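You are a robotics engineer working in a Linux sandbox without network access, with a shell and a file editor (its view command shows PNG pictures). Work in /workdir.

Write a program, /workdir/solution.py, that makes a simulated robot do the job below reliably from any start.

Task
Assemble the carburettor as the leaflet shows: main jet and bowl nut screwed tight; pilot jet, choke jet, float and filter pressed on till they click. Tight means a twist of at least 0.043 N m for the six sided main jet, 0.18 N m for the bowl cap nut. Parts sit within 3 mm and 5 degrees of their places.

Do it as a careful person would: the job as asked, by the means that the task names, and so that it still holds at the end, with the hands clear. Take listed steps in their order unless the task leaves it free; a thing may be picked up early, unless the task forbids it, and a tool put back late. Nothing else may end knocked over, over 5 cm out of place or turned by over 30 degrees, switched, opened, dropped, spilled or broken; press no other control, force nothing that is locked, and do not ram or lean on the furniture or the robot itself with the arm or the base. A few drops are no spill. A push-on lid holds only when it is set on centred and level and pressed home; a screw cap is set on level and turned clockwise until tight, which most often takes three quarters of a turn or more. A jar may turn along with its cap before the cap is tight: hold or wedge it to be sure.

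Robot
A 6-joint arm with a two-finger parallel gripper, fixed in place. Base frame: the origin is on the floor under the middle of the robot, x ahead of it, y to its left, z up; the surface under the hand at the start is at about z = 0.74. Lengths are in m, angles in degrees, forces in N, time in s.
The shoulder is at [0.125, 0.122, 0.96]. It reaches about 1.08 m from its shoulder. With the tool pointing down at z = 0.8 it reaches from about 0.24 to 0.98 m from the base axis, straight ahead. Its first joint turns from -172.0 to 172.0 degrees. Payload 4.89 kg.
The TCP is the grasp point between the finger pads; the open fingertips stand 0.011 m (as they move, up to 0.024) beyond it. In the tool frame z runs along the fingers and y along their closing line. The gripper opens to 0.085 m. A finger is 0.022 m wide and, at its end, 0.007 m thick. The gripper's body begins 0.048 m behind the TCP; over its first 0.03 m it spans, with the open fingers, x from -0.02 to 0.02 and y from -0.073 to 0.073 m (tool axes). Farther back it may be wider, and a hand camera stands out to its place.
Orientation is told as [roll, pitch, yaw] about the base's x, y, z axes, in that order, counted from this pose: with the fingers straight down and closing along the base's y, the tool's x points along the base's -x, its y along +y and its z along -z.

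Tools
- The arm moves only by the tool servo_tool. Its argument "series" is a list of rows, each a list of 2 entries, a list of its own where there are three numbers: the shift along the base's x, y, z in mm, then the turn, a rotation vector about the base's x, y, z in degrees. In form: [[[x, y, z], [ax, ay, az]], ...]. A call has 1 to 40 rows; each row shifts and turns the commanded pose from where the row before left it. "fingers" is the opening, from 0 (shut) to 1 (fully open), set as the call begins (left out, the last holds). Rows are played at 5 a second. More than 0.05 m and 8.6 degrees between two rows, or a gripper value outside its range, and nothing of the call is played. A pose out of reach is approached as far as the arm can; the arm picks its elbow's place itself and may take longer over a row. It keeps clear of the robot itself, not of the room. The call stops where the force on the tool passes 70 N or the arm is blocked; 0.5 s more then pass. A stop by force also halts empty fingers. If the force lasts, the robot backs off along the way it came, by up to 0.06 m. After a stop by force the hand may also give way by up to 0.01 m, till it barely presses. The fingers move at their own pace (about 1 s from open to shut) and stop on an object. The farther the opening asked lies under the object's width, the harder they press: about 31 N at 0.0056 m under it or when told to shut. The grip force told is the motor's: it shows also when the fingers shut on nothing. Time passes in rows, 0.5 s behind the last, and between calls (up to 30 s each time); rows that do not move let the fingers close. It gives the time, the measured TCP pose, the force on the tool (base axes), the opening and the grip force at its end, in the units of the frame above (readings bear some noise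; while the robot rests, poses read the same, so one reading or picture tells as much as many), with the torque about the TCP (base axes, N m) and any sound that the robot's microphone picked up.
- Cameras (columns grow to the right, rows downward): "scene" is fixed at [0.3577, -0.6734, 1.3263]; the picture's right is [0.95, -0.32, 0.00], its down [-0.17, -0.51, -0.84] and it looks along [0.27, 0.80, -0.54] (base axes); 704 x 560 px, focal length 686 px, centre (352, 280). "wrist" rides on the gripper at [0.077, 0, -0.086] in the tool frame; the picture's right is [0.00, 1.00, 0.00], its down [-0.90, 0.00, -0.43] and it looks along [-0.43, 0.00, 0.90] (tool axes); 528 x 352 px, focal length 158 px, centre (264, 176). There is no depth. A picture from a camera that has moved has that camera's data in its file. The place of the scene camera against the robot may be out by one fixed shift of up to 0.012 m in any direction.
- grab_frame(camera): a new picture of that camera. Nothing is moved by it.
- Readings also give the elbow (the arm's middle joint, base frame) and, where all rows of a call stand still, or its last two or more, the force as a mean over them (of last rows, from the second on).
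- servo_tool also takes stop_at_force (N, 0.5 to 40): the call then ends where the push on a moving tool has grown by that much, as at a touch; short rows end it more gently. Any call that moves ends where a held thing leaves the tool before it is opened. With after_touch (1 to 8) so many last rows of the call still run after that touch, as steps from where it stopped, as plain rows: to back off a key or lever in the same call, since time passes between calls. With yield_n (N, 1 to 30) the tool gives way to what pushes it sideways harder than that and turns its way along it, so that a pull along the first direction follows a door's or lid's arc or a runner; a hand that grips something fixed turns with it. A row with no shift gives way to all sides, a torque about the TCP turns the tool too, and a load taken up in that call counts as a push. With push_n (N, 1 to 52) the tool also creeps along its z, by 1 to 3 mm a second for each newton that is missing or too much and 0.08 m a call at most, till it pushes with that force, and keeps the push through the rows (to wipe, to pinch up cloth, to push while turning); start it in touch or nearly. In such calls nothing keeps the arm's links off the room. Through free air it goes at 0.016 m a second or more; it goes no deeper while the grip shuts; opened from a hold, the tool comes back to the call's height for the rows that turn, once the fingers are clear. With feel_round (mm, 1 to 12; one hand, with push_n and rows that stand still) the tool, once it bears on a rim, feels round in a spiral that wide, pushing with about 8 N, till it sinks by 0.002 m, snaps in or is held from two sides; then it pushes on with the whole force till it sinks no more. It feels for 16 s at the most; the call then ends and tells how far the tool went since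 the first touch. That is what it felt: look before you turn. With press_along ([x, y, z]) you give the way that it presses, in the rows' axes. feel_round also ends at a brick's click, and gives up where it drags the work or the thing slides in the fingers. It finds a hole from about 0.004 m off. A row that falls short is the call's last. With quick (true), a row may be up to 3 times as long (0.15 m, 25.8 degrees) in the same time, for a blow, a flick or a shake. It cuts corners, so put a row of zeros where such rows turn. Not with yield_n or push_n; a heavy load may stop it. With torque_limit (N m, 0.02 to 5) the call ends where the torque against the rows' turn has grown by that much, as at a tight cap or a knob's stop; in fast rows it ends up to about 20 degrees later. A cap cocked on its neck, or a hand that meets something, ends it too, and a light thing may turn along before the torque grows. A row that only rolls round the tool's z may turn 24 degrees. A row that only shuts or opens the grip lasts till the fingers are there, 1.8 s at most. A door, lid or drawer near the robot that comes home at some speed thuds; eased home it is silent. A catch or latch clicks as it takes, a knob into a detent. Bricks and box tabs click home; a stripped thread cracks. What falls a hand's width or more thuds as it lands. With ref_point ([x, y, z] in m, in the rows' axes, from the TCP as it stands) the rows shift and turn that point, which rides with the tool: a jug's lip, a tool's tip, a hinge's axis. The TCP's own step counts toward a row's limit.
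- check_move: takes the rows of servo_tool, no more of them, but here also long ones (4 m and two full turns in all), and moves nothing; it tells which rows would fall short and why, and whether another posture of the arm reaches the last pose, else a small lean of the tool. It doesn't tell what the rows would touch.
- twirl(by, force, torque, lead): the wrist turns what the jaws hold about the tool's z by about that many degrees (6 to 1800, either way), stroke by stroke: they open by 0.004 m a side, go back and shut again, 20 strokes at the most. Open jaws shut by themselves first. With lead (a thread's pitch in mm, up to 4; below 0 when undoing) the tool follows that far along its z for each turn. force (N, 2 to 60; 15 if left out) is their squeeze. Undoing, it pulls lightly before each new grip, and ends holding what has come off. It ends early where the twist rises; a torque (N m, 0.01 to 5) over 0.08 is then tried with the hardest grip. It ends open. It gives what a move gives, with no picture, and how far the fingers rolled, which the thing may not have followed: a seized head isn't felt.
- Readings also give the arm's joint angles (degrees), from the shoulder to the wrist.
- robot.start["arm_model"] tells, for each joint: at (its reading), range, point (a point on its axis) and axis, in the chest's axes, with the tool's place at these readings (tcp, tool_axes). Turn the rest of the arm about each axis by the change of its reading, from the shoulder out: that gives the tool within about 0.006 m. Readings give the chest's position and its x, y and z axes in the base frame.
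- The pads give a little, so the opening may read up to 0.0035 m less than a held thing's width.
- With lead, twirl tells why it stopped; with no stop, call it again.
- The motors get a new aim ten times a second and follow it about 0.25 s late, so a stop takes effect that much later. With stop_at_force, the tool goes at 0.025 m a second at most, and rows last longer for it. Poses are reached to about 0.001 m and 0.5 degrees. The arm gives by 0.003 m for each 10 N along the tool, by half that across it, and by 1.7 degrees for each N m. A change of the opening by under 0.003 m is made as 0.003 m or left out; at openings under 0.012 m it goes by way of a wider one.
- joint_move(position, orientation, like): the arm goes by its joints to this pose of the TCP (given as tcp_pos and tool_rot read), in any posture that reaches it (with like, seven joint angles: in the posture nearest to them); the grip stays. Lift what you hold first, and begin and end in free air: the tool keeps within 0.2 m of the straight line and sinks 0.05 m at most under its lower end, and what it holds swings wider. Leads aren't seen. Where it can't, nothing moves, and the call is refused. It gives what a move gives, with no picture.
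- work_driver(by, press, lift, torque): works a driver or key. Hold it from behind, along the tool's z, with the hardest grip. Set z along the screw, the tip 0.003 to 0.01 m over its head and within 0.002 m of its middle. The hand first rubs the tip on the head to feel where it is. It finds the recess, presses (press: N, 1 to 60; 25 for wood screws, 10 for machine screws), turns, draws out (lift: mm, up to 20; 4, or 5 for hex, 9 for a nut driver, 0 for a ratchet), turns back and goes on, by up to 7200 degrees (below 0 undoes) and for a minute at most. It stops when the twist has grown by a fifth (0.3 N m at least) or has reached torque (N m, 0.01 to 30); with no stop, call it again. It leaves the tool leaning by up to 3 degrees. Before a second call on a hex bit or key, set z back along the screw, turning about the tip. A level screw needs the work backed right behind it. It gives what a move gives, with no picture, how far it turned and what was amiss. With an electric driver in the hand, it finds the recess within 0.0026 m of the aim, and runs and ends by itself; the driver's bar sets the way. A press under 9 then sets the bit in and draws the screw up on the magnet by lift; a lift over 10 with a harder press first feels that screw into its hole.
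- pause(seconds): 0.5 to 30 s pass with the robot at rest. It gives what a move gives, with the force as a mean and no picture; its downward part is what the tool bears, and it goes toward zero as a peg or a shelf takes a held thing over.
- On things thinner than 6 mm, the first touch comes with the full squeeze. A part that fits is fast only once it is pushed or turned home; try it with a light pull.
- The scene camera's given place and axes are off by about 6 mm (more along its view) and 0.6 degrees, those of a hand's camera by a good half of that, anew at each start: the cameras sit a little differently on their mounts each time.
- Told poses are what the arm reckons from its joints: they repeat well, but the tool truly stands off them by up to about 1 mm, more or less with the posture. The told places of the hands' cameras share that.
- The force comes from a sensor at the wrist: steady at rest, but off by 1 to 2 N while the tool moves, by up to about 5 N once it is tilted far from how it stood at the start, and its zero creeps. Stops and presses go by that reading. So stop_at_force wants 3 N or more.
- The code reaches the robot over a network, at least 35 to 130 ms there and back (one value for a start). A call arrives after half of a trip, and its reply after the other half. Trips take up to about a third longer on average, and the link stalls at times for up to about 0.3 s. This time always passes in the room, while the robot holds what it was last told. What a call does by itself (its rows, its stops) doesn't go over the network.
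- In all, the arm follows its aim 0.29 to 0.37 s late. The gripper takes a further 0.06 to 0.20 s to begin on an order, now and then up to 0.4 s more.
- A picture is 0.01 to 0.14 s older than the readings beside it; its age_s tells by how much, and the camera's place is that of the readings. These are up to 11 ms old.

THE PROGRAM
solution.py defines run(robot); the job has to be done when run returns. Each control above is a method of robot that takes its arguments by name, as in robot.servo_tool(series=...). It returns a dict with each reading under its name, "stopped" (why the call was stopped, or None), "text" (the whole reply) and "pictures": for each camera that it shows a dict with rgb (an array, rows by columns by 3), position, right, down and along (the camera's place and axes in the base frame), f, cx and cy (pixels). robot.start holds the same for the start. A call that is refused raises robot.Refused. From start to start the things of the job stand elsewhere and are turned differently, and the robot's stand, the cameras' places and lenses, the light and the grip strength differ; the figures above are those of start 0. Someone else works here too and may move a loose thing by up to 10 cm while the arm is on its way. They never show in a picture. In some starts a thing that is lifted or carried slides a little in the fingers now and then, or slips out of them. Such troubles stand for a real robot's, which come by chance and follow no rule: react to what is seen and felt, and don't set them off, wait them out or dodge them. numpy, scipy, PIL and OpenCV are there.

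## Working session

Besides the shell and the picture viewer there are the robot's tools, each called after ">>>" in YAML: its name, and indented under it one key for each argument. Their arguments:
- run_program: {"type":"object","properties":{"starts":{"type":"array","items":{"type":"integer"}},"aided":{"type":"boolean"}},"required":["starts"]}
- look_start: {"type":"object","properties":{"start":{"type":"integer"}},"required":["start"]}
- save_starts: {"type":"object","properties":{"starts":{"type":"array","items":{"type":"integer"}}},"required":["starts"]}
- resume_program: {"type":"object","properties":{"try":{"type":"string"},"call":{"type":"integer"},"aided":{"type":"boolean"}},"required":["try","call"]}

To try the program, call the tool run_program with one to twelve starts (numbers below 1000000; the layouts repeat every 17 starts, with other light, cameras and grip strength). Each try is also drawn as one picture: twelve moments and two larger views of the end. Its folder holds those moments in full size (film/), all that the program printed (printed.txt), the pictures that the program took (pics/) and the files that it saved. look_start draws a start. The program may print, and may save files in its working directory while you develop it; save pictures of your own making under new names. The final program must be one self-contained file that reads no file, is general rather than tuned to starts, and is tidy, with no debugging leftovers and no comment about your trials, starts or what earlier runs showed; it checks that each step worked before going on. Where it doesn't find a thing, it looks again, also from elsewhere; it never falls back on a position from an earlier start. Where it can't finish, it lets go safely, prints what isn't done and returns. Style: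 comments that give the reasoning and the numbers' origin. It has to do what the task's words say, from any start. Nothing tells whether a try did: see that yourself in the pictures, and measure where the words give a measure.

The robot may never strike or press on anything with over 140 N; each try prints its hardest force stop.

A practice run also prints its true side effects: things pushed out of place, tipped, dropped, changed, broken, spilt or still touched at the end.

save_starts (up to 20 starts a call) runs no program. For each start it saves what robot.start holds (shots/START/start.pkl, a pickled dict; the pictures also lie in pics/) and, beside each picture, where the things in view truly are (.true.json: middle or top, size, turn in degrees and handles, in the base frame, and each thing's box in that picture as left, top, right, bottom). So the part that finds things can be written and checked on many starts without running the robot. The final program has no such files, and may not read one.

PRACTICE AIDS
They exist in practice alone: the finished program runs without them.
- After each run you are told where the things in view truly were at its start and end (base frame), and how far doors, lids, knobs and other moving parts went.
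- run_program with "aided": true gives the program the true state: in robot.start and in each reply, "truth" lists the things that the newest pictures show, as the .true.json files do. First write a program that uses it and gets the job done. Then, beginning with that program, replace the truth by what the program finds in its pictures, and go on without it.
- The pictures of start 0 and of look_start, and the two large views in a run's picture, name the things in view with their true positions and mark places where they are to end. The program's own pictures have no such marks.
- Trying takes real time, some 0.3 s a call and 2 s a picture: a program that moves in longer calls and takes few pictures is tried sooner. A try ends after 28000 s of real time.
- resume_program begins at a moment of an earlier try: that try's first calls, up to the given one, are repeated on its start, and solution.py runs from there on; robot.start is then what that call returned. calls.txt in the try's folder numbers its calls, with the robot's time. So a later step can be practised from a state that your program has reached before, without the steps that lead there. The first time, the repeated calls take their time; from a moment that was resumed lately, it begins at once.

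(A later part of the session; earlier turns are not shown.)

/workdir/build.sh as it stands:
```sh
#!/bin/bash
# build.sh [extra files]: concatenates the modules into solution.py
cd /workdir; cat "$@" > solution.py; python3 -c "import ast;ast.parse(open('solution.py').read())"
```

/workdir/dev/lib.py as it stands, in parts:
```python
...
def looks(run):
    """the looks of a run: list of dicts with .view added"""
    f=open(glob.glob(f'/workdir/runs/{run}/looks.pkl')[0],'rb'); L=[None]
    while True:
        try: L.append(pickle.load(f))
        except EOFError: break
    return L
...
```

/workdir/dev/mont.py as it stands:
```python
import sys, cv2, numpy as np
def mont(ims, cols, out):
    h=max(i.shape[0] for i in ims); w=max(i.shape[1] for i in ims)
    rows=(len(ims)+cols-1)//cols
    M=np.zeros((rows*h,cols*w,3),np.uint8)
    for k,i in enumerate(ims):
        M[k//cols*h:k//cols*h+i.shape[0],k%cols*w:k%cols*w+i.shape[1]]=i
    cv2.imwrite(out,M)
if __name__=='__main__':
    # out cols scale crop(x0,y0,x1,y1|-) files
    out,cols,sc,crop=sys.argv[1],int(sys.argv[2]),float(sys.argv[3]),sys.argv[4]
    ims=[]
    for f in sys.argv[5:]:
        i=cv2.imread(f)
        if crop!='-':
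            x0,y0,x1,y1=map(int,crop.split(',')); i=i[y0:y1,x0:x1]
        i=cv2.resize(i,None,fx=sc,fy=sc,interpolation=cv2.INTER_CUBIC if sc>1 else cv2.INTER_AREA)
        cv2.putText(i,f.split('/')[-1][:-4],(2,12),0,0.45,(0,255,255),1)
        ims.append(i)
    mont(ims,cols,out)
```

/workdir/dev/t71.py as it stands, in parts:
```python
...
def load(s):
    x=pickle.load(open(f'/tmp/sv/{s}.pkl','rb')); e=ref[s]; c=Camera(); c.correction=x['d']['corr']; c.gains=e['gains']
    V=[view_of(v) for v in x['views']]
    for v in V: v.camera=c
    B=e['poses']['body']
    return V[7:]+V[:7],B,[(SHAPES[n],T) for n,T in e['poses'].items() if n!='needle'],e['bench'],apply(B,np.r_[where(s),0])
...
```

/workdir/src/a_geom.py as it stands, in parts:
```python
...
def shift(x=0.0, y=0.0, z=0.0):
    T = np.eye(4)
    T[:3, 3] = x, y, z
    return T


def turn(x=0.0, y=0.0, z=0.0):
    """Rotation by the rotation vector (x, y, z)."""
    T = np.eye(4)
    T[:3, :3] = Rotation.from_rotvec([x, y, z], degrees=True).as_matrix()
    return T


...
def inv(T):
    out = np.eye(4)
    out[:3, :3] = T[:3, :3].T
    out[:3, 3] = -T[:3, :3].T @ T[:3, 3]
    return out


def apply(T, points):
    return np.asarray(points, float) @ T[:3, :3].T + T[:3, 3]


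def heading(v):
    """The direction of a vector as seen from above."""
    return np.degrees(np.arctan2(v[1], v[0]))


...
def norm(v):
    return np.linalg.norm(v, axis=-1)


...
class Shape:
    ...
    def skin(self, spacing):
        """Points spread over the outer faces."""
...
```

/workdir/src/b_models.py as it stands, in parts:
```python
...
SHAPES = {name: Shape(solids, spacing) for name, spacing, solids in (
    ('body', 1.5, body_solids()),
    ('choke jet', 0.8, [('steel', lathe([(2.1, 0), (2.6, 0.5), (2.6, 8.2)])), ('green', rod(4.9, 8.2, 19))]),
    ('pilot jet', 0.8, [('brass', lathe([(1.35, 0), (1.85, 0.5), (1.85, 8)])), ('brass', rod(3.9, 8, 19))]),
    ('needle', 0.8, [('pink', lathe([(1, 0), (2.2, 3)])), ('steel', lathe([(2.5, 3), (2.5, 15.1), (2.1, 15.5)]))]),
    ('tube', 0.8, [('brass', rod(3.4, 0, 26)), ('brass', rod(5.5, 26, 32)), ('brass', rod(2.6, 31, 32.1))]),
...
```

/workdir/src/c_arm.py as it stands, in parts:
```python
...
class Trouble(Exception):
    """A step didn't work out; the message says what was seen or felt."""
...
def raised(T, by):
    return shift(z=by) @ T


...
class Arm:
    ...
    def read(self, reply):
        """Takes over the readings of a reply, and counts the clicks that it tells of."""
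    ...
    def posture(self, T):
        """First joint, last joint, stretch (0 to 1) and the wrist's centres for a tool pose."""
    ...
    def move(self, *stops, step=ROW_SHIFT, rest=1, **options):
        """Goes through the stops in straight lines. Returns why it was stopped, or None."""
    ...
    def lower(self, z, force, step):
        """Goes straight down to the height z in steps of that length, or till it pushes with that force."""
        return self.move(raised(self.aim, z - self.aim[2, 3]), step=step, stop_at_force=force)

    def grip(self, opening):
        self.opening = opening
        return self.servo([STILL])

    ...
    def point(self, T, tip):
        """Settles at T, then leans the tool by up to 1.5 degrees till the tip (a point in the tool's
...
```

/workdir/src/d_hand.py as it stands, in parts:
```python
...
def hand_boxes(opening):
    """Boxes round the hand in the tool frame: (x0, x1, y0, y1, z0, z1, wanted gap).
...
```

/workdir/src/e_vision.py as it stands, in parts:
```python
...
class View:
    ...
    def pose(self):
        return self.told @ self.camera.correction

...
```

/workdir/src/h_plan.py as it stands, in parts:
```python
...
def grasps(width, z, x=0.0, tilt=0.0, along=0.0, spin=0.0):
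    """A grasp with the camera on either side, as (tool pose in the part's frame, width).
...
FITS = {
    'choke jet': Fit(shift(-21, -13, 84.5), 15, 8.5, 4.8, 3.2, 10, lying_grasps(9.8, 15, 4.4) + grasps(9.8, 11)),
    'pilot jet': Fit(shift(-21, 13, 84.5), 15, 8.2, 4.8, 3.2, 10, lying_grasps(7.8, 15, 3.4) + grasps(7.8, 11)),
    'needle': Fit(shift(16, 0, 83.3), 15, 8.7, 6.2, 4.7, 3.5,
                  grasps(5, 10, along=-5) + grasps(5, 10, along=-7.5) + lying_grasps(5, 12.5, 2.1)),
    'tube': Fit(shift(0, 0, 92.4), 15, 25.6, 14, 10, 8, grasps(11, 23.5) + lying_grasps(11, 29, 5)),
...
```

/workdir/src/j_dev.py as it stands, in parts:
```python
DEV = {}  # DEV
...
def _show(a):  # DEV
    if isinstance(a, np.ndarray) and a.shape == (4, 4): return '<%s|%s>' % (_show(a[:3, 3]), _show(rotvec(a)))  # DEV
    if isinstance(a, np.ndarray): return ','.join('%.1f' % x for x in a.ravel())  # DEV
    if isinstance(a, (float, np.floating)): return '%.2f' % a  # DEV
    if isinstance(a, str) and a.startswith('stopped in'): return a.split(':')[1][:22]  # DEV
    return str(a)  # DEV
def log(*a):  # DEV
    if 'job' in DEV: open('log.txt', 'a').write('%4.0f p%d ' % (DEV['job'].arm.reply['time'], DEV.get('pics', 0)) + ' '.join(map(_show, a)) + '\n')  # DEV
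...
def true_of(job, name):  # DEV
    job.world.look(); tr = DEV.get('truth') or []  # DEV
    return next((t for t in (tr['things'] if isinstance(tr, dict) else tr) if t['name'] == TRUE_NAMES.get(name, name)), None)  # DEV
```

```bash
cd /workdir && cat dev/lib.py | head -40; cat > dev/t84.py <<'E'
exec(open('/workdir/dev/lib.py').read())
# room (mm) of the fingers alone round the body + jets, for needle grasps with the needle fully home
body=SHAPES['body']
cl=np.vstack([body.skin(0.7)]+[apply(FITS[n].seat,SHAPES[n].skin(0.7)) for n in ('choke jet','pilot jet')])
cl=cl[cl[:,2]>80]
def room(T,op):
    b=hand_boxes(op); b[[1,5],0]=-7; b[[1,5],1]=7
    mid,half=(b[:,1:6:2]+b[:,0:6:2])/2,(b[:,1:6:2]-b[:,0:6:2])/2
    p=apply(inv(T),cl); p=p[(np.abs(p[:,:2])<45).all(1)]
    out=np.abs(p[:,None]-mid)-half
    d=(norm(np.maximum(out,0))+np.minimum(out.max(2),0))
    return d.min(), d.min(0).argmin()
seat=FITS['needle'].seat
res=[]
for z in (10,11.5,12.5):
  for tilt,along,x in [(0,a,0) for a in (0,-2.5,-5,-7.5,-9)]+[(t,-11,xx) for t in (15,25,35,45,55) for xx in (-2,0)]+[(t,11,xx) for t in (15,25,35,45) for xx in (2,0)]+[(t,a,0) for t in (10,20) for a in (-8,-5,5,8)]:
    row=[]
    for yaw in range(0,181,10):
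        T=seat@turn(z=yaw)@grasps(5,z,x,tilt,along)[0][0]
        r=min(room(raised(T,h),(5,9))[0] for h in (0,6))
        row.append(r)
    if max(row)>-0.8: print(z,tilt,along,x,' '.join('%4.1f'%r if r>-1.5 else '   .' for r in row))
E
python3 dev/t84.py
```

```text
import glob,json,pickle,sys,time
for f in sorted(glob.glob('/workdir/src/[a-i]_*.py')): exec(compile(open(f).read(),f,'exec'))
np.set_printoptions(linewidth=200,precision=2,suppress=True)
sys.path.insert(0,'/workdir/dev')
from mont import mont
def pic(f):
    j=json.load(open(f[:-4]+'.json')); j['rgb']=cv2.imread(f)[:,:,::-1].copy(); return j
class FakeRobot:
    def __init__(s,i): s.start=pickle.load(open(f'/workdir/shots/{i}/start.pkl','rb'))
def truth(i):
    th={}
    for c in ('scene','wrist'):
        th.update({t['name']:t for t in json.load(open(f'/workdir/shots/{i}/pics/000_{c}.true.json'))['things']})
    return th
def overlay(v,items,S=4,pad=10,size=None,whole=False):
    U=[]
    for sh,T in items:
        idx=sh.seen_edges(apply(inv(T),v.eye)); q=apply(inv(v.pose)@T,sh.points[idx]); U.append(v.pixels(q[q[:,2]>20]))
    uv=np.vstack(U)
    if len(uv)==0: return np.zeros((10,10,3),np.uint8)
    lo=np.clip(uv.min(0)-pad,0,None).astype(int); hi=np.minimum(uv.max(0)+pad,v.size).astype(int)
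    if whole: lo=np.zeros(2,int); hi=v.size
    if (hi-lo).min()<2: return np.zeros((10,10,3),np.uint8)
    if size: S=size/max(hi-lo)
    im=cv2.resize(v.rgb[lo[1]:hi[1],lo[0]:hi[0],::-1],None,fx=S,fy=S,interpolation=cv2.INTER_CUBIC)
    for p in (uv-lo+0.5)*S-0.5:
        if np.abs(p).max()<1e4: cv2.circle(im,tuple(int(x) for x in np.round(p)),0,(0,255,0),-1)
    return im
PAL={'red':(0,0,255),'orange':(0,140,255),'wood':(30,70,110),'brass':(0,255,255),'green':(0,255,0),'grey':(150,150,150),'black':(120,0,120),'bench':(120,60,0)}
def classes(v):
    M=np.dstack([v.colours[k] for k in PAL]); im=np.array(list(PAL.values()),np.uint8)[M.argmax(2)]; im[M.max(2)<110]=0
    im[v.open==0]//=3
    return im
NAMES={'float needle':'needle','emulsion tube':'tube','bowl gasket':'gasket','drilled float bowl':'bowl','fibre washer':'washer','six sided main jet':'main jet','twin float':'float','bowl cap nut':'nut','fuel filter':'filter','carburettor leaflet':'leaflet','slotted block':'fuse block'}
def survey(i):
    d=pickle.load(open(glob.glob(f'/workdir/runs/02[678]_start{i}/survey.pkl')[0],'rb'))
    cam,sc=Camera(),Camera(); V={}
    for tag,p,h in d['log']: V.setdefault(tag,[]).append(View(p,sc if tag=='scene' else cam,h))
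    th=truth(i)
    for tr in d.get('truth',[]):
11.5 25 11 0    .    .    .    .    .    .    .    .    .    .    .    .    .    .    .    .    .    . -0.8
12.5 15 11 2    .    .    .    .    .    .    .    .    .    .    .    .    .    .    .    .    . -1.3 -0.6
12.5 25 11 0    .    .    .    .    .    .    .    .    .    .    .    .    .    .    .    .    . -1.3 -0.5
```

```bash
cd /workdir && cat > dev/n2.py <<'E'


def tl(job, tag=None):  # DEV
    t = true_of(job, 'needle')  # DEV
    return t and (t['tilt'], _show(apply(inv(job.world.body), np.array(t['centre']) * 1000)))  # DEV
def experiment(job):  # DEV
    import pickle  # DEV
    arm, w = job.arm, job.world  # DEV
    f, L = open('/workdir/runs/063_start167/looks.pkl', 'rb'), []  # DEV
    for k in range(30): L.append(pickle.load(f))  # DEV
    job.held = L[-1]['held']; G = job.held[1]; arm.opening = 0  # DEV
    print('G', _show(G), 'tool', _show(inv(w.body) @ arm.pose), tl(job))  # DEV
    part = arm.pose @ inv(G)  # DEV
    yaw0 = heading((inv(w.body) @ part)[:3, 0])  # DEV
    print('yaw0', yaw0)  # DEV
    for dy in (0, -30, -20, -10, 10, 20):  # DEV
        seat = w.body @ FITS['needle'].seat @ turn(z=yaw0 + dy)  # DEV
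        T = seat @ G  # DEV
        arm.move(raised(T, 13))  # DEV
        arm.point(raised(T, 12), inv(G)[:3, 3])  # DEV
        out = []  # DEV
        for force in (3.5, 7):  # DEV
            arm.lower(T[2, 3] - 1.5, force, 1.2)  # DEV
            out.append(_show(inv(seat) @ arm.pose @ inv(G)) + ' F' + _show(w.body[:3, :3].T @ arm.force))  # DEV
        print(dy, *out, tl(job))  # DEV
        arm.move(raised(arm.aim, 10), step=8)  # DEV
    job.held = None  # DEV
    raise SystemExit  # DEV
E
sed -i 's/    raise SystemExit  # DEV/    job.arm.move = lambda *a, **k: None; raise Trouble("end")  # DEV/' dev/n2.py
./build.sh src/[a-j]_*.py dev/n2.py
```

```text
(no output)
```

>>> resume_program:
  try: "063_start167"
  call: 108
  aided: true

```text
start 167: the program ran to its end; ended at 289 s after 46 calls; force stops 0; side effects: float needle is still touched; picture: runs/066_start167/film.png
truly, at the start (base frame, m): float needle middle [0.447, -0.125, 0.748], turned 154.0 degrees; emulsion tube middle [0.699, 0.185, 0.756], turned -124.0 degrees; bowl gasket middle [0.52, -0.233, 0.755], turned -69.0 degrees; drilled float bowl middle [0.668, 0.067, 0.756], turned -66.0 degrees; fibre washer middle [0.505, -0.04, 0.758], turned -106.0 degrees; pilot jet middle [0.59, 0.084, 0.744], turned 173.0 degrees; choke jet middle [0.485, -0.138, 0.745], turned 142.0 degrees; six sided main jet middle [0.595, -0.194, 0.744], turned 79.0 degrees; twin float middle [0.558, 0.144, 0.749], turned 175.0 degrees; bowl cap nut middle [0.496, -0.37, 0.751], turned 83.0 degrees; fuel filter middle [0.611, -0.404, 0.751], turned -4.0 degrees; ribbed board middle [0.52, -0.233, 0.747], turned -69.0 degrees; ten amp fuse middle [0.553, -0.49, 0.759], turned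 -90.0 degrees; peg block middle [0.64, -0.36, 0.748], turned -90.0 degrees; jet block middle [0.494, 0.011, 0.748], turned -106.0 degrees; thirty amp fuse middle [0.553, -0.52, 0.759], turned -90.0 degrees
truly, at the end (base frame, m): float needle middle [0.616, -0.089, 0.846], turned -156.0 degrees; emulsion tube middle [0.699, 0.185, 0.756], turned -124.0 degrees; bowl gasket middle [0.52, -0.233, 0.755], turned -69.0 degrees; drilled float bowl middle [0.732, 0.121, 0.756], turned -69.0 degrees; fibre washer middle [0.505, -0.04, 0.758], turned -106.0 degrees; pilot jet middle [0.579, -0.077, 0.835], turned 148.0 degrees; choke jet middle [0.579, -0.103, 0.835], turned 164.0 degrees; six sided main jet middle [0.595, -0.194, 0.744], turned 79.0 degrees; twin float middle [0.558, 0.144, 0.749], turned 175.0 degrees; bowl cap nut middle [0.496, -0.37, 0.751], turned 83.0 degrees; fuel filter middle [0.611, -0.404, 0.751], turned -4.0 degrees; jet block middle [0.494, 0.011, 0.748], turned -106.0 degrees; ribbed board middle [0.52, -0.233, 0.747], turned -69.0 degrees; carburettor leaflet middle [0.855, -0.163, 0.873], turned -81.0 degrees; peg block middle [0.64, -0.36, 0.748], turned -90.0 degrees; fifteen amp fuse middle [0.607, -0.49, 0.759], turned -90.0 degrees
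G <5.8,0.0,33.9|0.0,180.0,0.0> tool <21.7,-1.7,131.9|-23.4,-178.3,0.4> (1, '15.9,-0.1,105.9')
yaw0 -14.943879849895673
0 <0.2,0.2,5.4|0.1,-0.2,0.0> F0.1,0.1,0.5 <0.1,0.3,5.4|0.1,-0.2,0.0> F0.2,0.7,0.4 (1, '15.9,-0.1,95.9')
-30 <0.1,0.1,11.2|-0.2,-0.0,0.5> F0.6,0.5,0.4 <0.2,0.2,11.2|-0.2,-0.0,0.5> F0.0,0.4,1.0 (1, '15.9,-0.1,101.9')
-20 <0.1,0.4,5.6|-0.8,-0.1,-0.0> F-0.2,0.4,0.6 <0.1,0.4,5.5|-0.7,-0.3,0.1> F0.0,0.9,0.8 (1, '15.9,-0.1,96.9')
-10 <0.2,0.4,5.7|0.9,0.5,-0.1> F-0.5,-0.3,0.3 <0.1,0.4,5.7|0.9,0.5,-0.1> F-0.3,-0.4,0.1 (1, '15.9,-0.1,96.9')
10 <0.4,-0.3,4.0|-0.2,-0.1,0.1> F0.1,0.4,0.1 <0.4,0.7,2.6|-0.2,-0.1,0.1> F0.1,0.7,-0.2 (0, '15.9,0.9,93.9')
20 <0.2,0.4,4.9|-0.3,-0.1,0.4> F-0.0,-0.3,0.2 <0.1,0.3,4.7|-0.3,-0.1,0.4> F-0.4,-0.1,0.2 (1, '15.9,0.9,95.9')
end
Not fitted: needle, tube, main jet, float, gasket, bowl, washer, nut, filter
```

```bash
cd /workdir && cat > dev/n3.py <<'E'


def tl(job):  # DEV
    t = true_of(job, 'needle')  # DEV
    return t and (t['tilt'], apply(inv(job.world.body), np.array(t['centre']) * 1000).round(1))  # DEV
def experiment(job):  # DEV
    arm, w = job.arm, job.world  # DEV
    rng = np.random.default_rng(1)  # DEV
    seat = w.body @ FITS['needle'].seat @ turn(z=180)  # DEV
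    G = min((g for g, _ in grasps(5, 12.6, 0, 22, 10.5)), key=lambda g: abs(arm.posture(seat @ g)[1]))  # DEV
    T = seat @ G  # DEV
    arm.opening = 10  # DEV
    arm.move(raised(arm.aim, 20)); arm.move(raised(T, 40)); arm.move(raised(T, 12), step=10)  # DEV
    for k in range(N_TRIALS):  # DEV
        arm.point(raised(T, 7), inv(G)[:3, 3])  # DEV
        arm.lower(T[2, 3] - 1.5, 3.5, 1.2)  # DEV
        low = inv(seat) @ arm.pose @ inv(G)  # DEV
        arm.grip(0); wd = arm.width  # DEV
        d = DROPS[k % len(DROPS)]  # DEV
        arm.aim = arm.pose  # DEV
        z0 = arm.pose[2, 3]  # DEV
        tip = apply(arm.pose, inv(G)[:3, 3])  # DEV
        arm.move(shift(*rng.uniform(-0.6, 0.6, 2), d) @ shift(*tip) @ turn(*rng.uniform(-1.2, 1.2, 2), 0) @ shift(*-tip) @ arm.aim, step=3, rest=2)  # DEV
        held = tl(job); dz = arm.pose[2, 3] - z0  # DEV
        arm.grip(10)  # DEV
        arm.move(raised(arm.aim, 8), step=8)  # DEV
        log('T', k, 'low', low[:3, 3], 'w', wd, 'dz', dz, 'held', held, 'after', tl(job))  # DEV
    raise Trouble('end')  # DEV
N_TRIALS, DROPS = 8, (0, 1.5, 2.5, 4.5)  # DEV
E
./build.sh src/[a-j]_*.py dev/n3.py
```

```text
(no output)
```

>>> resume_program:
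  try: "063_start167"
  call: 114
  aided: true

```text
start 167: the program ran to its end; ended at 345 s after 87 calls; force stops 0; side effects: none; picture: runs/067_start167/film.png
truly, at the start (base frame, m): float needle middle [0.447, -0.125, 0.748], turned 154.0 degrees; emulsion tube middle [0.699, 0.185, 0.756], turned -124.0 degrees; bowl gasket middle [0.52, -0.233, 0.755], turned -69.0 degrees; drilled float bowl middle [0.668, 0.067, 0.756], turned -66.0 degrees; fibre washer middle [0.505, -0.04, 0.758], turned -106.0 degrees; pilot jet middle [0.59, 0.084, 0.744], turned 173.0 degrees; choke jet middle [0.485, -0.138, 0.745], turned 142.0 degrees; six sided main jet middle [0.595, -0.194, 0.744], turned 79.0 degrees; twin float middle [0.558, 0.144, 0.749], turned 175.0 degrees; bowl cap nut middle [0.496, -0.37, 0.751], turned 83.0 degrees; fuel filter middle [0.611, -0.404, 0.751], turned -4.0 degrees; ribbed board middle [0.52, -0.233, 0.747], turned -69.0 degrees; ten amp fuse middle [0.553, -0.49, 0.759], turned -90.0 degrees; peg block middle [0.64, -0.36, 0.748], turned -90.0 degrees; jet block middle [0.494, 0.011, 0.748], turned -106.0 degrees; thirty amp fuse middle [0.553, -0.52, 0.759], turned -90.0 degrees
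truly, at the end (base frame, m): emulsion tube middle [0.699, 0.185, 0.756], turned -124.0 degrees; bowl gasket middle [0.52, -0.233, 0.755], turned -69.0 degrees; drilled float bowl middle [0.732, 0.121, 0.756], turned -69.0 degrees; fibre washer middle [0.505, -0.04, 0.758], turned -106.0 degrees; pilot jet middle [0.579, -0.077, 0.835], turned 148.0 degrees; choke jet middle [0.579, -0.103, 0.835], turned 164.0 degrees; six sided main jet middle [0.595, -0.194, 0.744], turned 79.0 degrees; twin float middle [0.558, 0.144, 0.749], turned 175.0 degrees; bowl cap nut middle [0.496, -0.37, 0.751], turned 83.0 degrees; fuel filter middle [0.611, -0.404, 0.751], turned -4.0 degrees; jet block middle [0.494, 0.011, 0.748], turned -106.0 degrees; ribbed board middle [0.52, -0.233, 0.747], turned -69.0 degrees; carburettor leaflet middle [0.855, -0.163, 0.873], turned -81.0 degrees; peg block middle [0.64, -0.36, 0.748], turned -90.0 degrees; fifteen amp fuse middle [0.607, -0.49, 0.759], turned -90.0 degrees
end
Not fitted: needle, tube, main jet, float, gasket, bowl, washer, nut, filter
```

```bash
cd /workdir && cat $(ls -d runs/* | tail -1)/log.txt | cut -c1-150
```

```text
 252 p2 T 0 low 0.5,0.1,0.5 w 4.80 dz 0.20 held None after None
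 262 p4 T 1 low 0.3,0.2,0.3 w 4.80 dz 0.90 held None after None
 273 p6 T 2 low 0.3,-0.2,0.4 w 4.80 dz 2.00 held None after None
 286 p8 T 3 low 0.4,-0.2,0.6 w 4.80 dz 4.90 held None after None
 303 p10 T 4 low 0.5,0.6,0.4 w 4.80 dz 0.00 held None after None
 316 p12 T 5 low -0.1,-0.0,0.8 w 4.80 dz 1.40 held None after None
 329 p14 T 6 low -0.1,0.5,0.7 w 4.80 dz 2.50 held None after None
 343 p16 T 7 low 0.8,0.1,0.5 w 4.80 dz 4.90 held None after None
```

```bash
cd /workdir && python3 - <<'E'
s=open('dev/n3.py').read()
s=s.replace("    t = true_of(job, 'needle')  # DEV\n","""    t = None  # DEV
    for cam in ('wrist', 'scene'):  # DEV
        tr = job.arm.robot.grab_frame(camera=cam).get('truth') or []  # DEV
        t = next((t for t in (tr['things'] if isinstance(tr, dict) else tr) if t['name'] == 'float needle'), None)  # DEV
        if t: break  # DEV
""").replace("apply(inv(job.world.body), np.array(t['centre']) * 1000).round(1))","_show(apply(inv(job.world.body), np.array(t['centre']) * 1000)), cam)")
s=s.replace("    T = seat @ G  # DEV\n","    print([arm.posture(seat @ g)[1] for g, _ in grasps(5, 12.6, 0, 22, 10.5)])  # DEV\n    T = seat @ G  # DEV\n").replace("N_TRIALS, DROPS = 8","N_TRIALS, DROPS = 4")
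open('dev/n3.py','w').write(s)
E
./build.sh src/[a-j]_*.py dev/n3.py; ls runs/067_start167/pics | tail -3; python3 - <<'E'
import cv2,glob
fs=sorted(glob.glob('/workdir/runs/067_start167/pics/*wrist*.png'))
im=cv2.imread(fs[-2]); cv2.imwrite('/workdir/v/n.png',cv2.resize(im,None,fx=2,fy=2,interpolation=cv2.INTER_CUBIC))
E
```

```text
228_wrist.png
231_wrist.json
231_wrist.png
```

View /workdir/v/n.png

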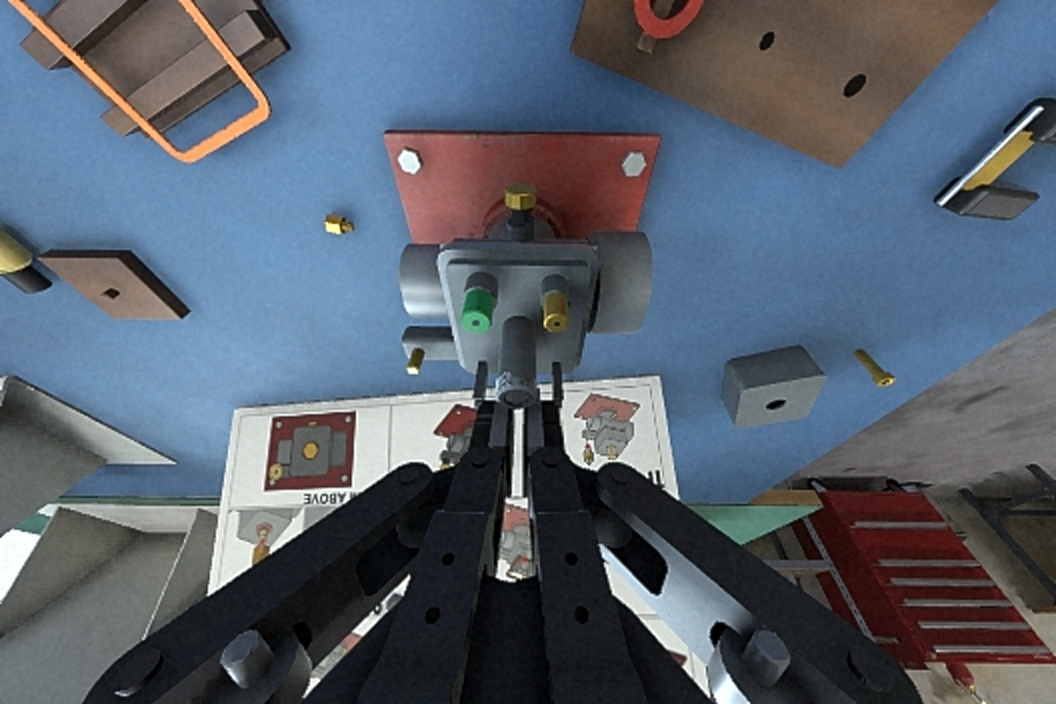

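>>> resume_program:
  try: "063_start167"
  call: 114
  aided: true

```text
start 167: the program ran to its end; ended at 297 s after 54 calls; force stops 0; side effects: none; picture: runs/068_start167/film.png
truly, at the start (base frame, m): float needle middle [0.447, -0.125, 0.748], turned 154.0 degrees; emulsion tube middle [0.699, 0.185, 0.756], turned -124.0 degrees; bowl gasket middle [0.52, -0.233, 0.755], turned -69.0 degrees; drilled float bowl middle [0.668, 0.067, 0.756], turned -66.0 degrees; fibre washer middle [0.505, -0.04, 0.758], turned -106.0 degrees; pilot jet middle [0.59, 0.084, 0.744], turned 173.0 degrees; choke jet middle [0.485, -0.138, 0.745], turned 142.0 degrees; six sided main jet middle [0.595, -0.194, 0.744], turned 79.0 degrees; twin float middle [0.558, 0.144, 0.749], turned 175.0 degrees; bowl cap nut middle [0.496, -0.37, 0.751], turned 83.0 degrees; fuel filter middle [0.611, -0.404, 0.751], turned -4.0 degrees; ribbed board middle [0.52, -0.233, 0.747], turned -69.0 degrees; ten amp fuse middle [0.553, -0.49, 0.759], turned -90.0 degrees; peg block middle [0.64, -0.36, 0.748], turned -90.0 degrees; jet block middle [0.494, 0.011, 0.748], turned -106.0 degrees; thirty amp fuse middle [0.553, -0.52, 0.759], turned -90.0 degrees
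truly, at the end (base frame, m): emulsion tube middle [0.699, 0.185, 0.756], turned -124.0 degrees; bowl gasket middle [0.52, -0.233, 0.755], turned -69.0 degrees; drilled float bowl middle [0.732, 0.121, 0.756], turned -69.0 degrees; fibre washer middle [0.505, -0.04, 0.758], turned -106.0 degrees; pilot jet middle [0.579, -0.077, 0.835], turned 148.0 degrees; choke jet middle [0.579, -0.103, 0.835], turned 164.0 degrees; six sided main jet middle [0.595, -0.194, 0.744], turned 79.0 degrees; twin float middle [0.558, 0.144, 0.749], turned 175.0 degrees; bowl cap nut middle [0.496, -0.37, 0.751], turned 83.0 degrees; fuel filter middle [0.611, -0.404, 0.751], turned -4.0 degrees; jet block middle [0.494, 0.011, 0.748], turned -106.0 degrees; ribbed board middle [0.52, -0.233, 0.747], turned -69.0 degrees; carburettor leaflet middle [0.855, -0.163, 0.873], turned -81.0 degrees; peg block middle [0.64, -0.36, 0.748], turned -90.0 degrees; ten amp fuse middle [0.553, -0.49, 0.759], turned -90.0 degrees
[np.float64(154.12616266827493), np.float64(-25.873837331725078)]
end
Not fitted: needle, tube, main jet, float, gasket, bowl, washer, nut, filter
```

```bash
cd /workdir && cat $(ls -d runs/* | tail -1)/log.txt | cut -c1-150
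```

```text
 258 p0 T 0 low 0.1,-0.0,0.5 w 4.80 dz 0.10 held None after None
 268 p0 T 1 low 0.2,-0.2,0.3 w 4.80 dz 0.90 held None after None
 283 p0 T 2 low -0.2,-0.3,0.7 w 4.80 dz 1.90 held None after None
 295 p0 T 3 low 0.7,-0.0,0.5 w 4.80 dz 4.20 held None after None
```

```bash
cd /workdir && sed -i "s/G = min((g for g, _ in grasps(5, 12.6/G = max((g for g, _ in grasps(5, 12.6/; s/arm.move(raised(arm.aim, 20)); arm.move(raised(T, 40)); arm.move(raised(T, 12), step=10)/w.travel(raised(T, 30)); arm.move(raised(T, 12), step=10)/; s/for cam in ('wrist', 'scene')/for cam in ('wrist',)/; s/N_TRIALS, DROPS = 4/N_TRIALS, DROPS = 12/" dev/n3.py && ./build.sh src/[a-j]_*.py dev/n3.py
```

```text
(no output)
```

>>> resume_program:
  try: "063_start167"
  call: 114
  aided: true

```text
start 167: the program ran to its end; ended at 396 s after 125 calls; force stops 0; side effects: none; picture: runs/069_start167/film.png
truly, at the start (base frame, m): float needle middle [0.447, -0.125, 0.748], turned 154.0 degrees; emulsion tube middle [0.699, 0.185, 0.756], turned -124.0 degrees; bowl gasket middle [0.52, -0.233, 0.755], turned -69.0 degrees; drilled float bowl middle [0.668, 0.067, 0.756], turned -66.0 degrees; fibre washer middle [0.505, -0.04, 0.758], turned -106.0 degrees; pilot jet middle [0.59, 0.084, 0.744], turned 173.0 degrees; choke jet middle [0.485, -0.138, 0.745], turned 142.0 degrees; six sided main jet middle [0.595, -0.194, 0.744], turned 79.0 degrees; twin float middle [0.558, 0.144, 0.749], turned 175.0 degrees; bowl cap nut middle [0.496, -0.37, 0.751], turned 83.0 degrees; fuel filter middle [0.611, -0.404, 0.751], turned -4.0 degrees; ribbed board middle [0.52, -0.233, 0.747], turned -69.0 degrees; ten amp fuse middle [0.553, -0.49, 0.759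], turned -90.0 degrees; peg block middle [0.64, -0.36, 0.748], turned -90.0 degrees; jet block middle [0.494, 0.011, 0.748], turned -106.0 degrees; thirty amp fuse middle [0.553, -0.52, 0.759], turned -90.0 degrees
truly, at the end (base frame, m): emulsion tube middle [0.699, 0.185, 0.756], turned -124.0 degrees; bowl gasket middle [0.52, -0.233, 0.755], turned -69.0 degrees; drilled float bowl middle [0.732, 0.121, 0.756], turned -69.0 degrees; fibre washer middle [0.505, -0.04, 0.758], turned -106.0 degrees; pilot jet middle [0.579, -0.077, 0.835], turned 148.0 degrees; choke jet middle [0.579, -0.103, 0.835], turned 164.0 degrees; six sided main jet middle [0.595, -0.194, 0.744], turned 79.0 degrees; twin float middle [0.558, 0.144, 0.749], turned 175.0 degrees; bowl cap nut middle [0.496, -0.37, 0.751], turned 83.0 degrees; fuel filter middle [0.611, -0.404, 0.751], turned -4.0 degrees; jet block middle [0.494, 0.011, 0.748], turned -106.0 degrees; ribbed board middle [0.52, -0.233, 0.747], turned -69.0 degrees; carburettor leaflet middle [0.855, -0.163, 0.873], turned -81.0 degrees; peg block middle [0.64, -0.36, 0.748], turned -90.0 degrees; fifteen amp fuse middle [0.607, -0.49, 0.759], turned -90.0 degrees; ten amp fuse middle [0.553, -0.49, 0.759], turned -90.0 degrees
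[np.float64(154.12616266827493), np.float64(-25.873837331725078)]
end
Not fitted: needle, tube, main jet, float, gasket, bowl, washer, nut, filter
```

```bash
cd /workdir && cat $(ls -d runs/* | tail -1)/log.txt | cut -c1-150
```

```text
 262 p0 T 0 low 0.1,-0.1,0.6 w 4.80 dz 0.00 held None after (0, '15.9,-0.1,91.9', 'wrist')
 277 p0 T 1 low 0.3,0.5,0.6 w 4.80 dz 1.10 held None after (0, '15.9,-0.1,91.9', 'wrist')
 291 p0 T 2 low 0.4,-0.1,0.6 w 4.80 dz 3.00 held None after (0, '15.9,-0.1,91.9', 'wrist')
 301 p0 T 3 low 0.1,0.3,0.5 w 4.80 dz 3.90 held None after (0, '15.9,0.9,91.9', 'wrist')
 313 p0 T 4 low 0.2,0.2,0.5 w 4.80 dz 0.20 held (1, '15.9,0.9,91.9', 'wrist') after (0, '15.9,-0.1,91.9', 'wrist')
 324 p0 T 5 low 0.1,0.2,0.3 w 4.80 dz 1.00 held None after (0, '15.9,-0.1,91.9', 'wrist')
 334 p0 T 6 low -0.5,-0.1,1.1 w 4.80 dz 1.60 held None after (0, '15.9,-0.1,91.9', 'wrist')
 346 p0 T 7 low 0.4,0.1,0.5 w 4.80 dz 5.00 held (1, '15.9,0.9,96.9', 'wrist') after (0, '15.9,-0.1,91.9', 'wrist')
 357 p0 T 8 low 0.3,0.2,0.3 w 4.80 dz 0.20 held None after (0, '15.9,0.9,91.9', 'wrist')
 368 p0 T 9 low -0.1,0.2,0.4 w 4.80 dz 1.70 held (3, '15.9,-0.1,92.9', 'wrist') after (0, '15.9,0.9,91.9', 'wrist')
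 380 p0 T 10 low 0.3,-0.1,0.4 w 4.80 dz 2.10 held (1, '15.9,-0.1,93.9', 'wrist') after (0, '15.9,-0.1,91.9', 'wrist')
 394 p0 T 11 low 0.6,-0.0,0.4 w 4.80 dz 4.90 held (2, '15.9,0.9,96.9', 'wrist') after (11, '15.9,0.9,91.9', 'wrist')
```

```bash
cd /workdir && sed -i "s/held = tl(job); dz/held = None; dz/; s/N_TRIALS, DROPS = 12, (0, 1.5, 2.5, 4.5)/N_TRIALS, DROPS = 80, (1.5, 2.5, 2, 3.5, 1.5, 2.5, 2, 5)/; s/default_rng(1)/default_rng(2)/" dev/n3.py && ./build.sh src/[a-j]_*.py dev/n3.py
```

```text
(no output)
```

>>> resume_program:
  try: "063_start167"
  call: 114
  aided: true

```text
start 167: the program ran to its end; ended at 1225 s after 737 calls; force stops 0; side effects: none; picture: runs/070_start167/film.png
truly, at the start (base frame, m): float needle middle [0.447, -0.125, 0.748], turned 154.0 degrees; emulsion tube middle [0.699, 0.185, 0.756], turned -124.0 degrees; bowl gasket middle [0.52, -0.233, 0.755], turned -69.0 degrees; drilled float bowl middle [0.668, 0.067, 0.756], turned -66.0 degrees; fibre washer middle [0.505, -0.04, 0.758], turned -106.0 degrees; pilot jet middle [0.59, 0.084, 0.744], turned 173.0 degrees; choke jet middle [0.485, -0.138, 0.745], turned 142.0 degrees; six sided main jet middle [0.595, -0.194, 0.744], turned 79.0 degrees; twin float middle [0.558, 0.144, 0.749], turned 175.0 degrees; bowl cap nut middle [0.496, -0.37, 0.751], turned 83.0 degrees; fuel filter middle [0.611, -0.404, 0.751], turned -4.0 degrees; ribbed board middle [0.52, -0.233, 0.747], turned -69.0 degrees; ten amp fuse middle [0.553, -0.49, 0.759], turned -90.0 degrees; peg block middle [0.64, -0.36, 0.748], turned -90.0 degrees; jet block middle [0.494, 0.011, 0.748], turned -106.0 degrees; thirty amp fuse middle [0.553, -0.52, 0.759],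 turned -90.0 degrees
truly, at the end (base frame, m): float needle middle [0.616, -0.09, 0.832], turned -163.0 degrees; emulsion tube middle [0.699, 0.185, 0.756], turned -124.0 degrees; bowl gasket middle [0.52, -0.233, 0.755], turned -69.0 degrees; drilled float bowl middle [0.732, 0.121, 0.756], turned -69.0 degrees; fibre washer middle [0.505, -0.04, 0.758], turned -106.0 degrees; pilot jet middle [0.579, -0.077, 0.835], turned 148.0 degrees; choke jet middle [0.579, -0.103, 0.835], turned 164.0 degrees; six sided main jet middle [0.595, -0.194, 0.744], turned 79.0 degrees; twin float middle [0.558, 0.144, 0.749], turned 175.0 degrees; bowl cap nut middle [0.496, -0.37, 0.751], turned 83.0 degrees; fuel filter middle [0.611, -0.404, 0.751], turned -4.0 degrees; jet block middle [0.494, 0.011, 0.748], turned -106.0 degrees; ribbed board middle [0.52, -0.233, 0.747], turned -69.0 degrees; carburettor leaflet middle [0.855, -0.163, 0.873], turned -81.0 degrees; peg block middle [0.64, -0.36, 0.748], turned -90.0 degrees; fifteen amp fuse middle [0.607, -0.49, 0.759], turned -90.0 degrees
[np.float64(154.12616266827493), np.float64(-25.873837331725078)]
end
Not fitted: needle, tube, main jet, float, gasket, bowl, washer, nut, filter
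```

```bash
cd /workdir && python3 - <<'E'
import re,glob
f=sorted(glob.glob('/workdir/runs/*/log.txt'))[-1]; print(f)
for l in open(f):
    m=re.search(r'T (\d+) low (\S+) w (\S+) dz (\S+) held \S+ after (?:\((\d+)|None)',l)
    if m: print('%.1f:%s'%(float(m[4]),m[5])+('' if m[3]=='4.80' else '(w%s)'%m[3]),end=' ')
E
```

```text
/workdir/runs/070_start167/log.txt
0.9:0 2.3:0 1.7:0 2.8:0 1.1:0 2.3:0 2.0:0 5.4:0 0.7:0 2.1:0 2.1:0 3.1:0 1.0:0 1.5:0 2.1:0 5.0:0 1.0:0 2.7:0 2.1:0 2.9:0 1.7:0 2.8:0 1.5:0 5.2:0 1.1:0 1.9:0 2.1:0 3.9:0 2.0:0 2.3:0 2.2:0 5.2:0 1.3:0 2.0:0 2.0:0 3.0:0 0.0:2 2.2:0 2.2:0 5.1:0 1.5:0 1.7:0 1.8:0 3.2:0 2.0:0 2.7:0 2.0:0 4.9:0 1.3:0 2.1:0 2.4:0 2.1:0 1.3:0 2.1:0 1.9:0 4.7:0 0.9:0 2.7:0 1.6:0 2.7:0 1.1:0 1.8:0 2.0:0 5.0:0 1.0:0 1.0:0 2.0:0 3.1:0 1.2:0 2.0:0 2.3:0 4.8:0 1.0:0 2.3:0 1.7:0 2.9:0 1.0:0 2.0:0 2.1:0 5.0:10 
```

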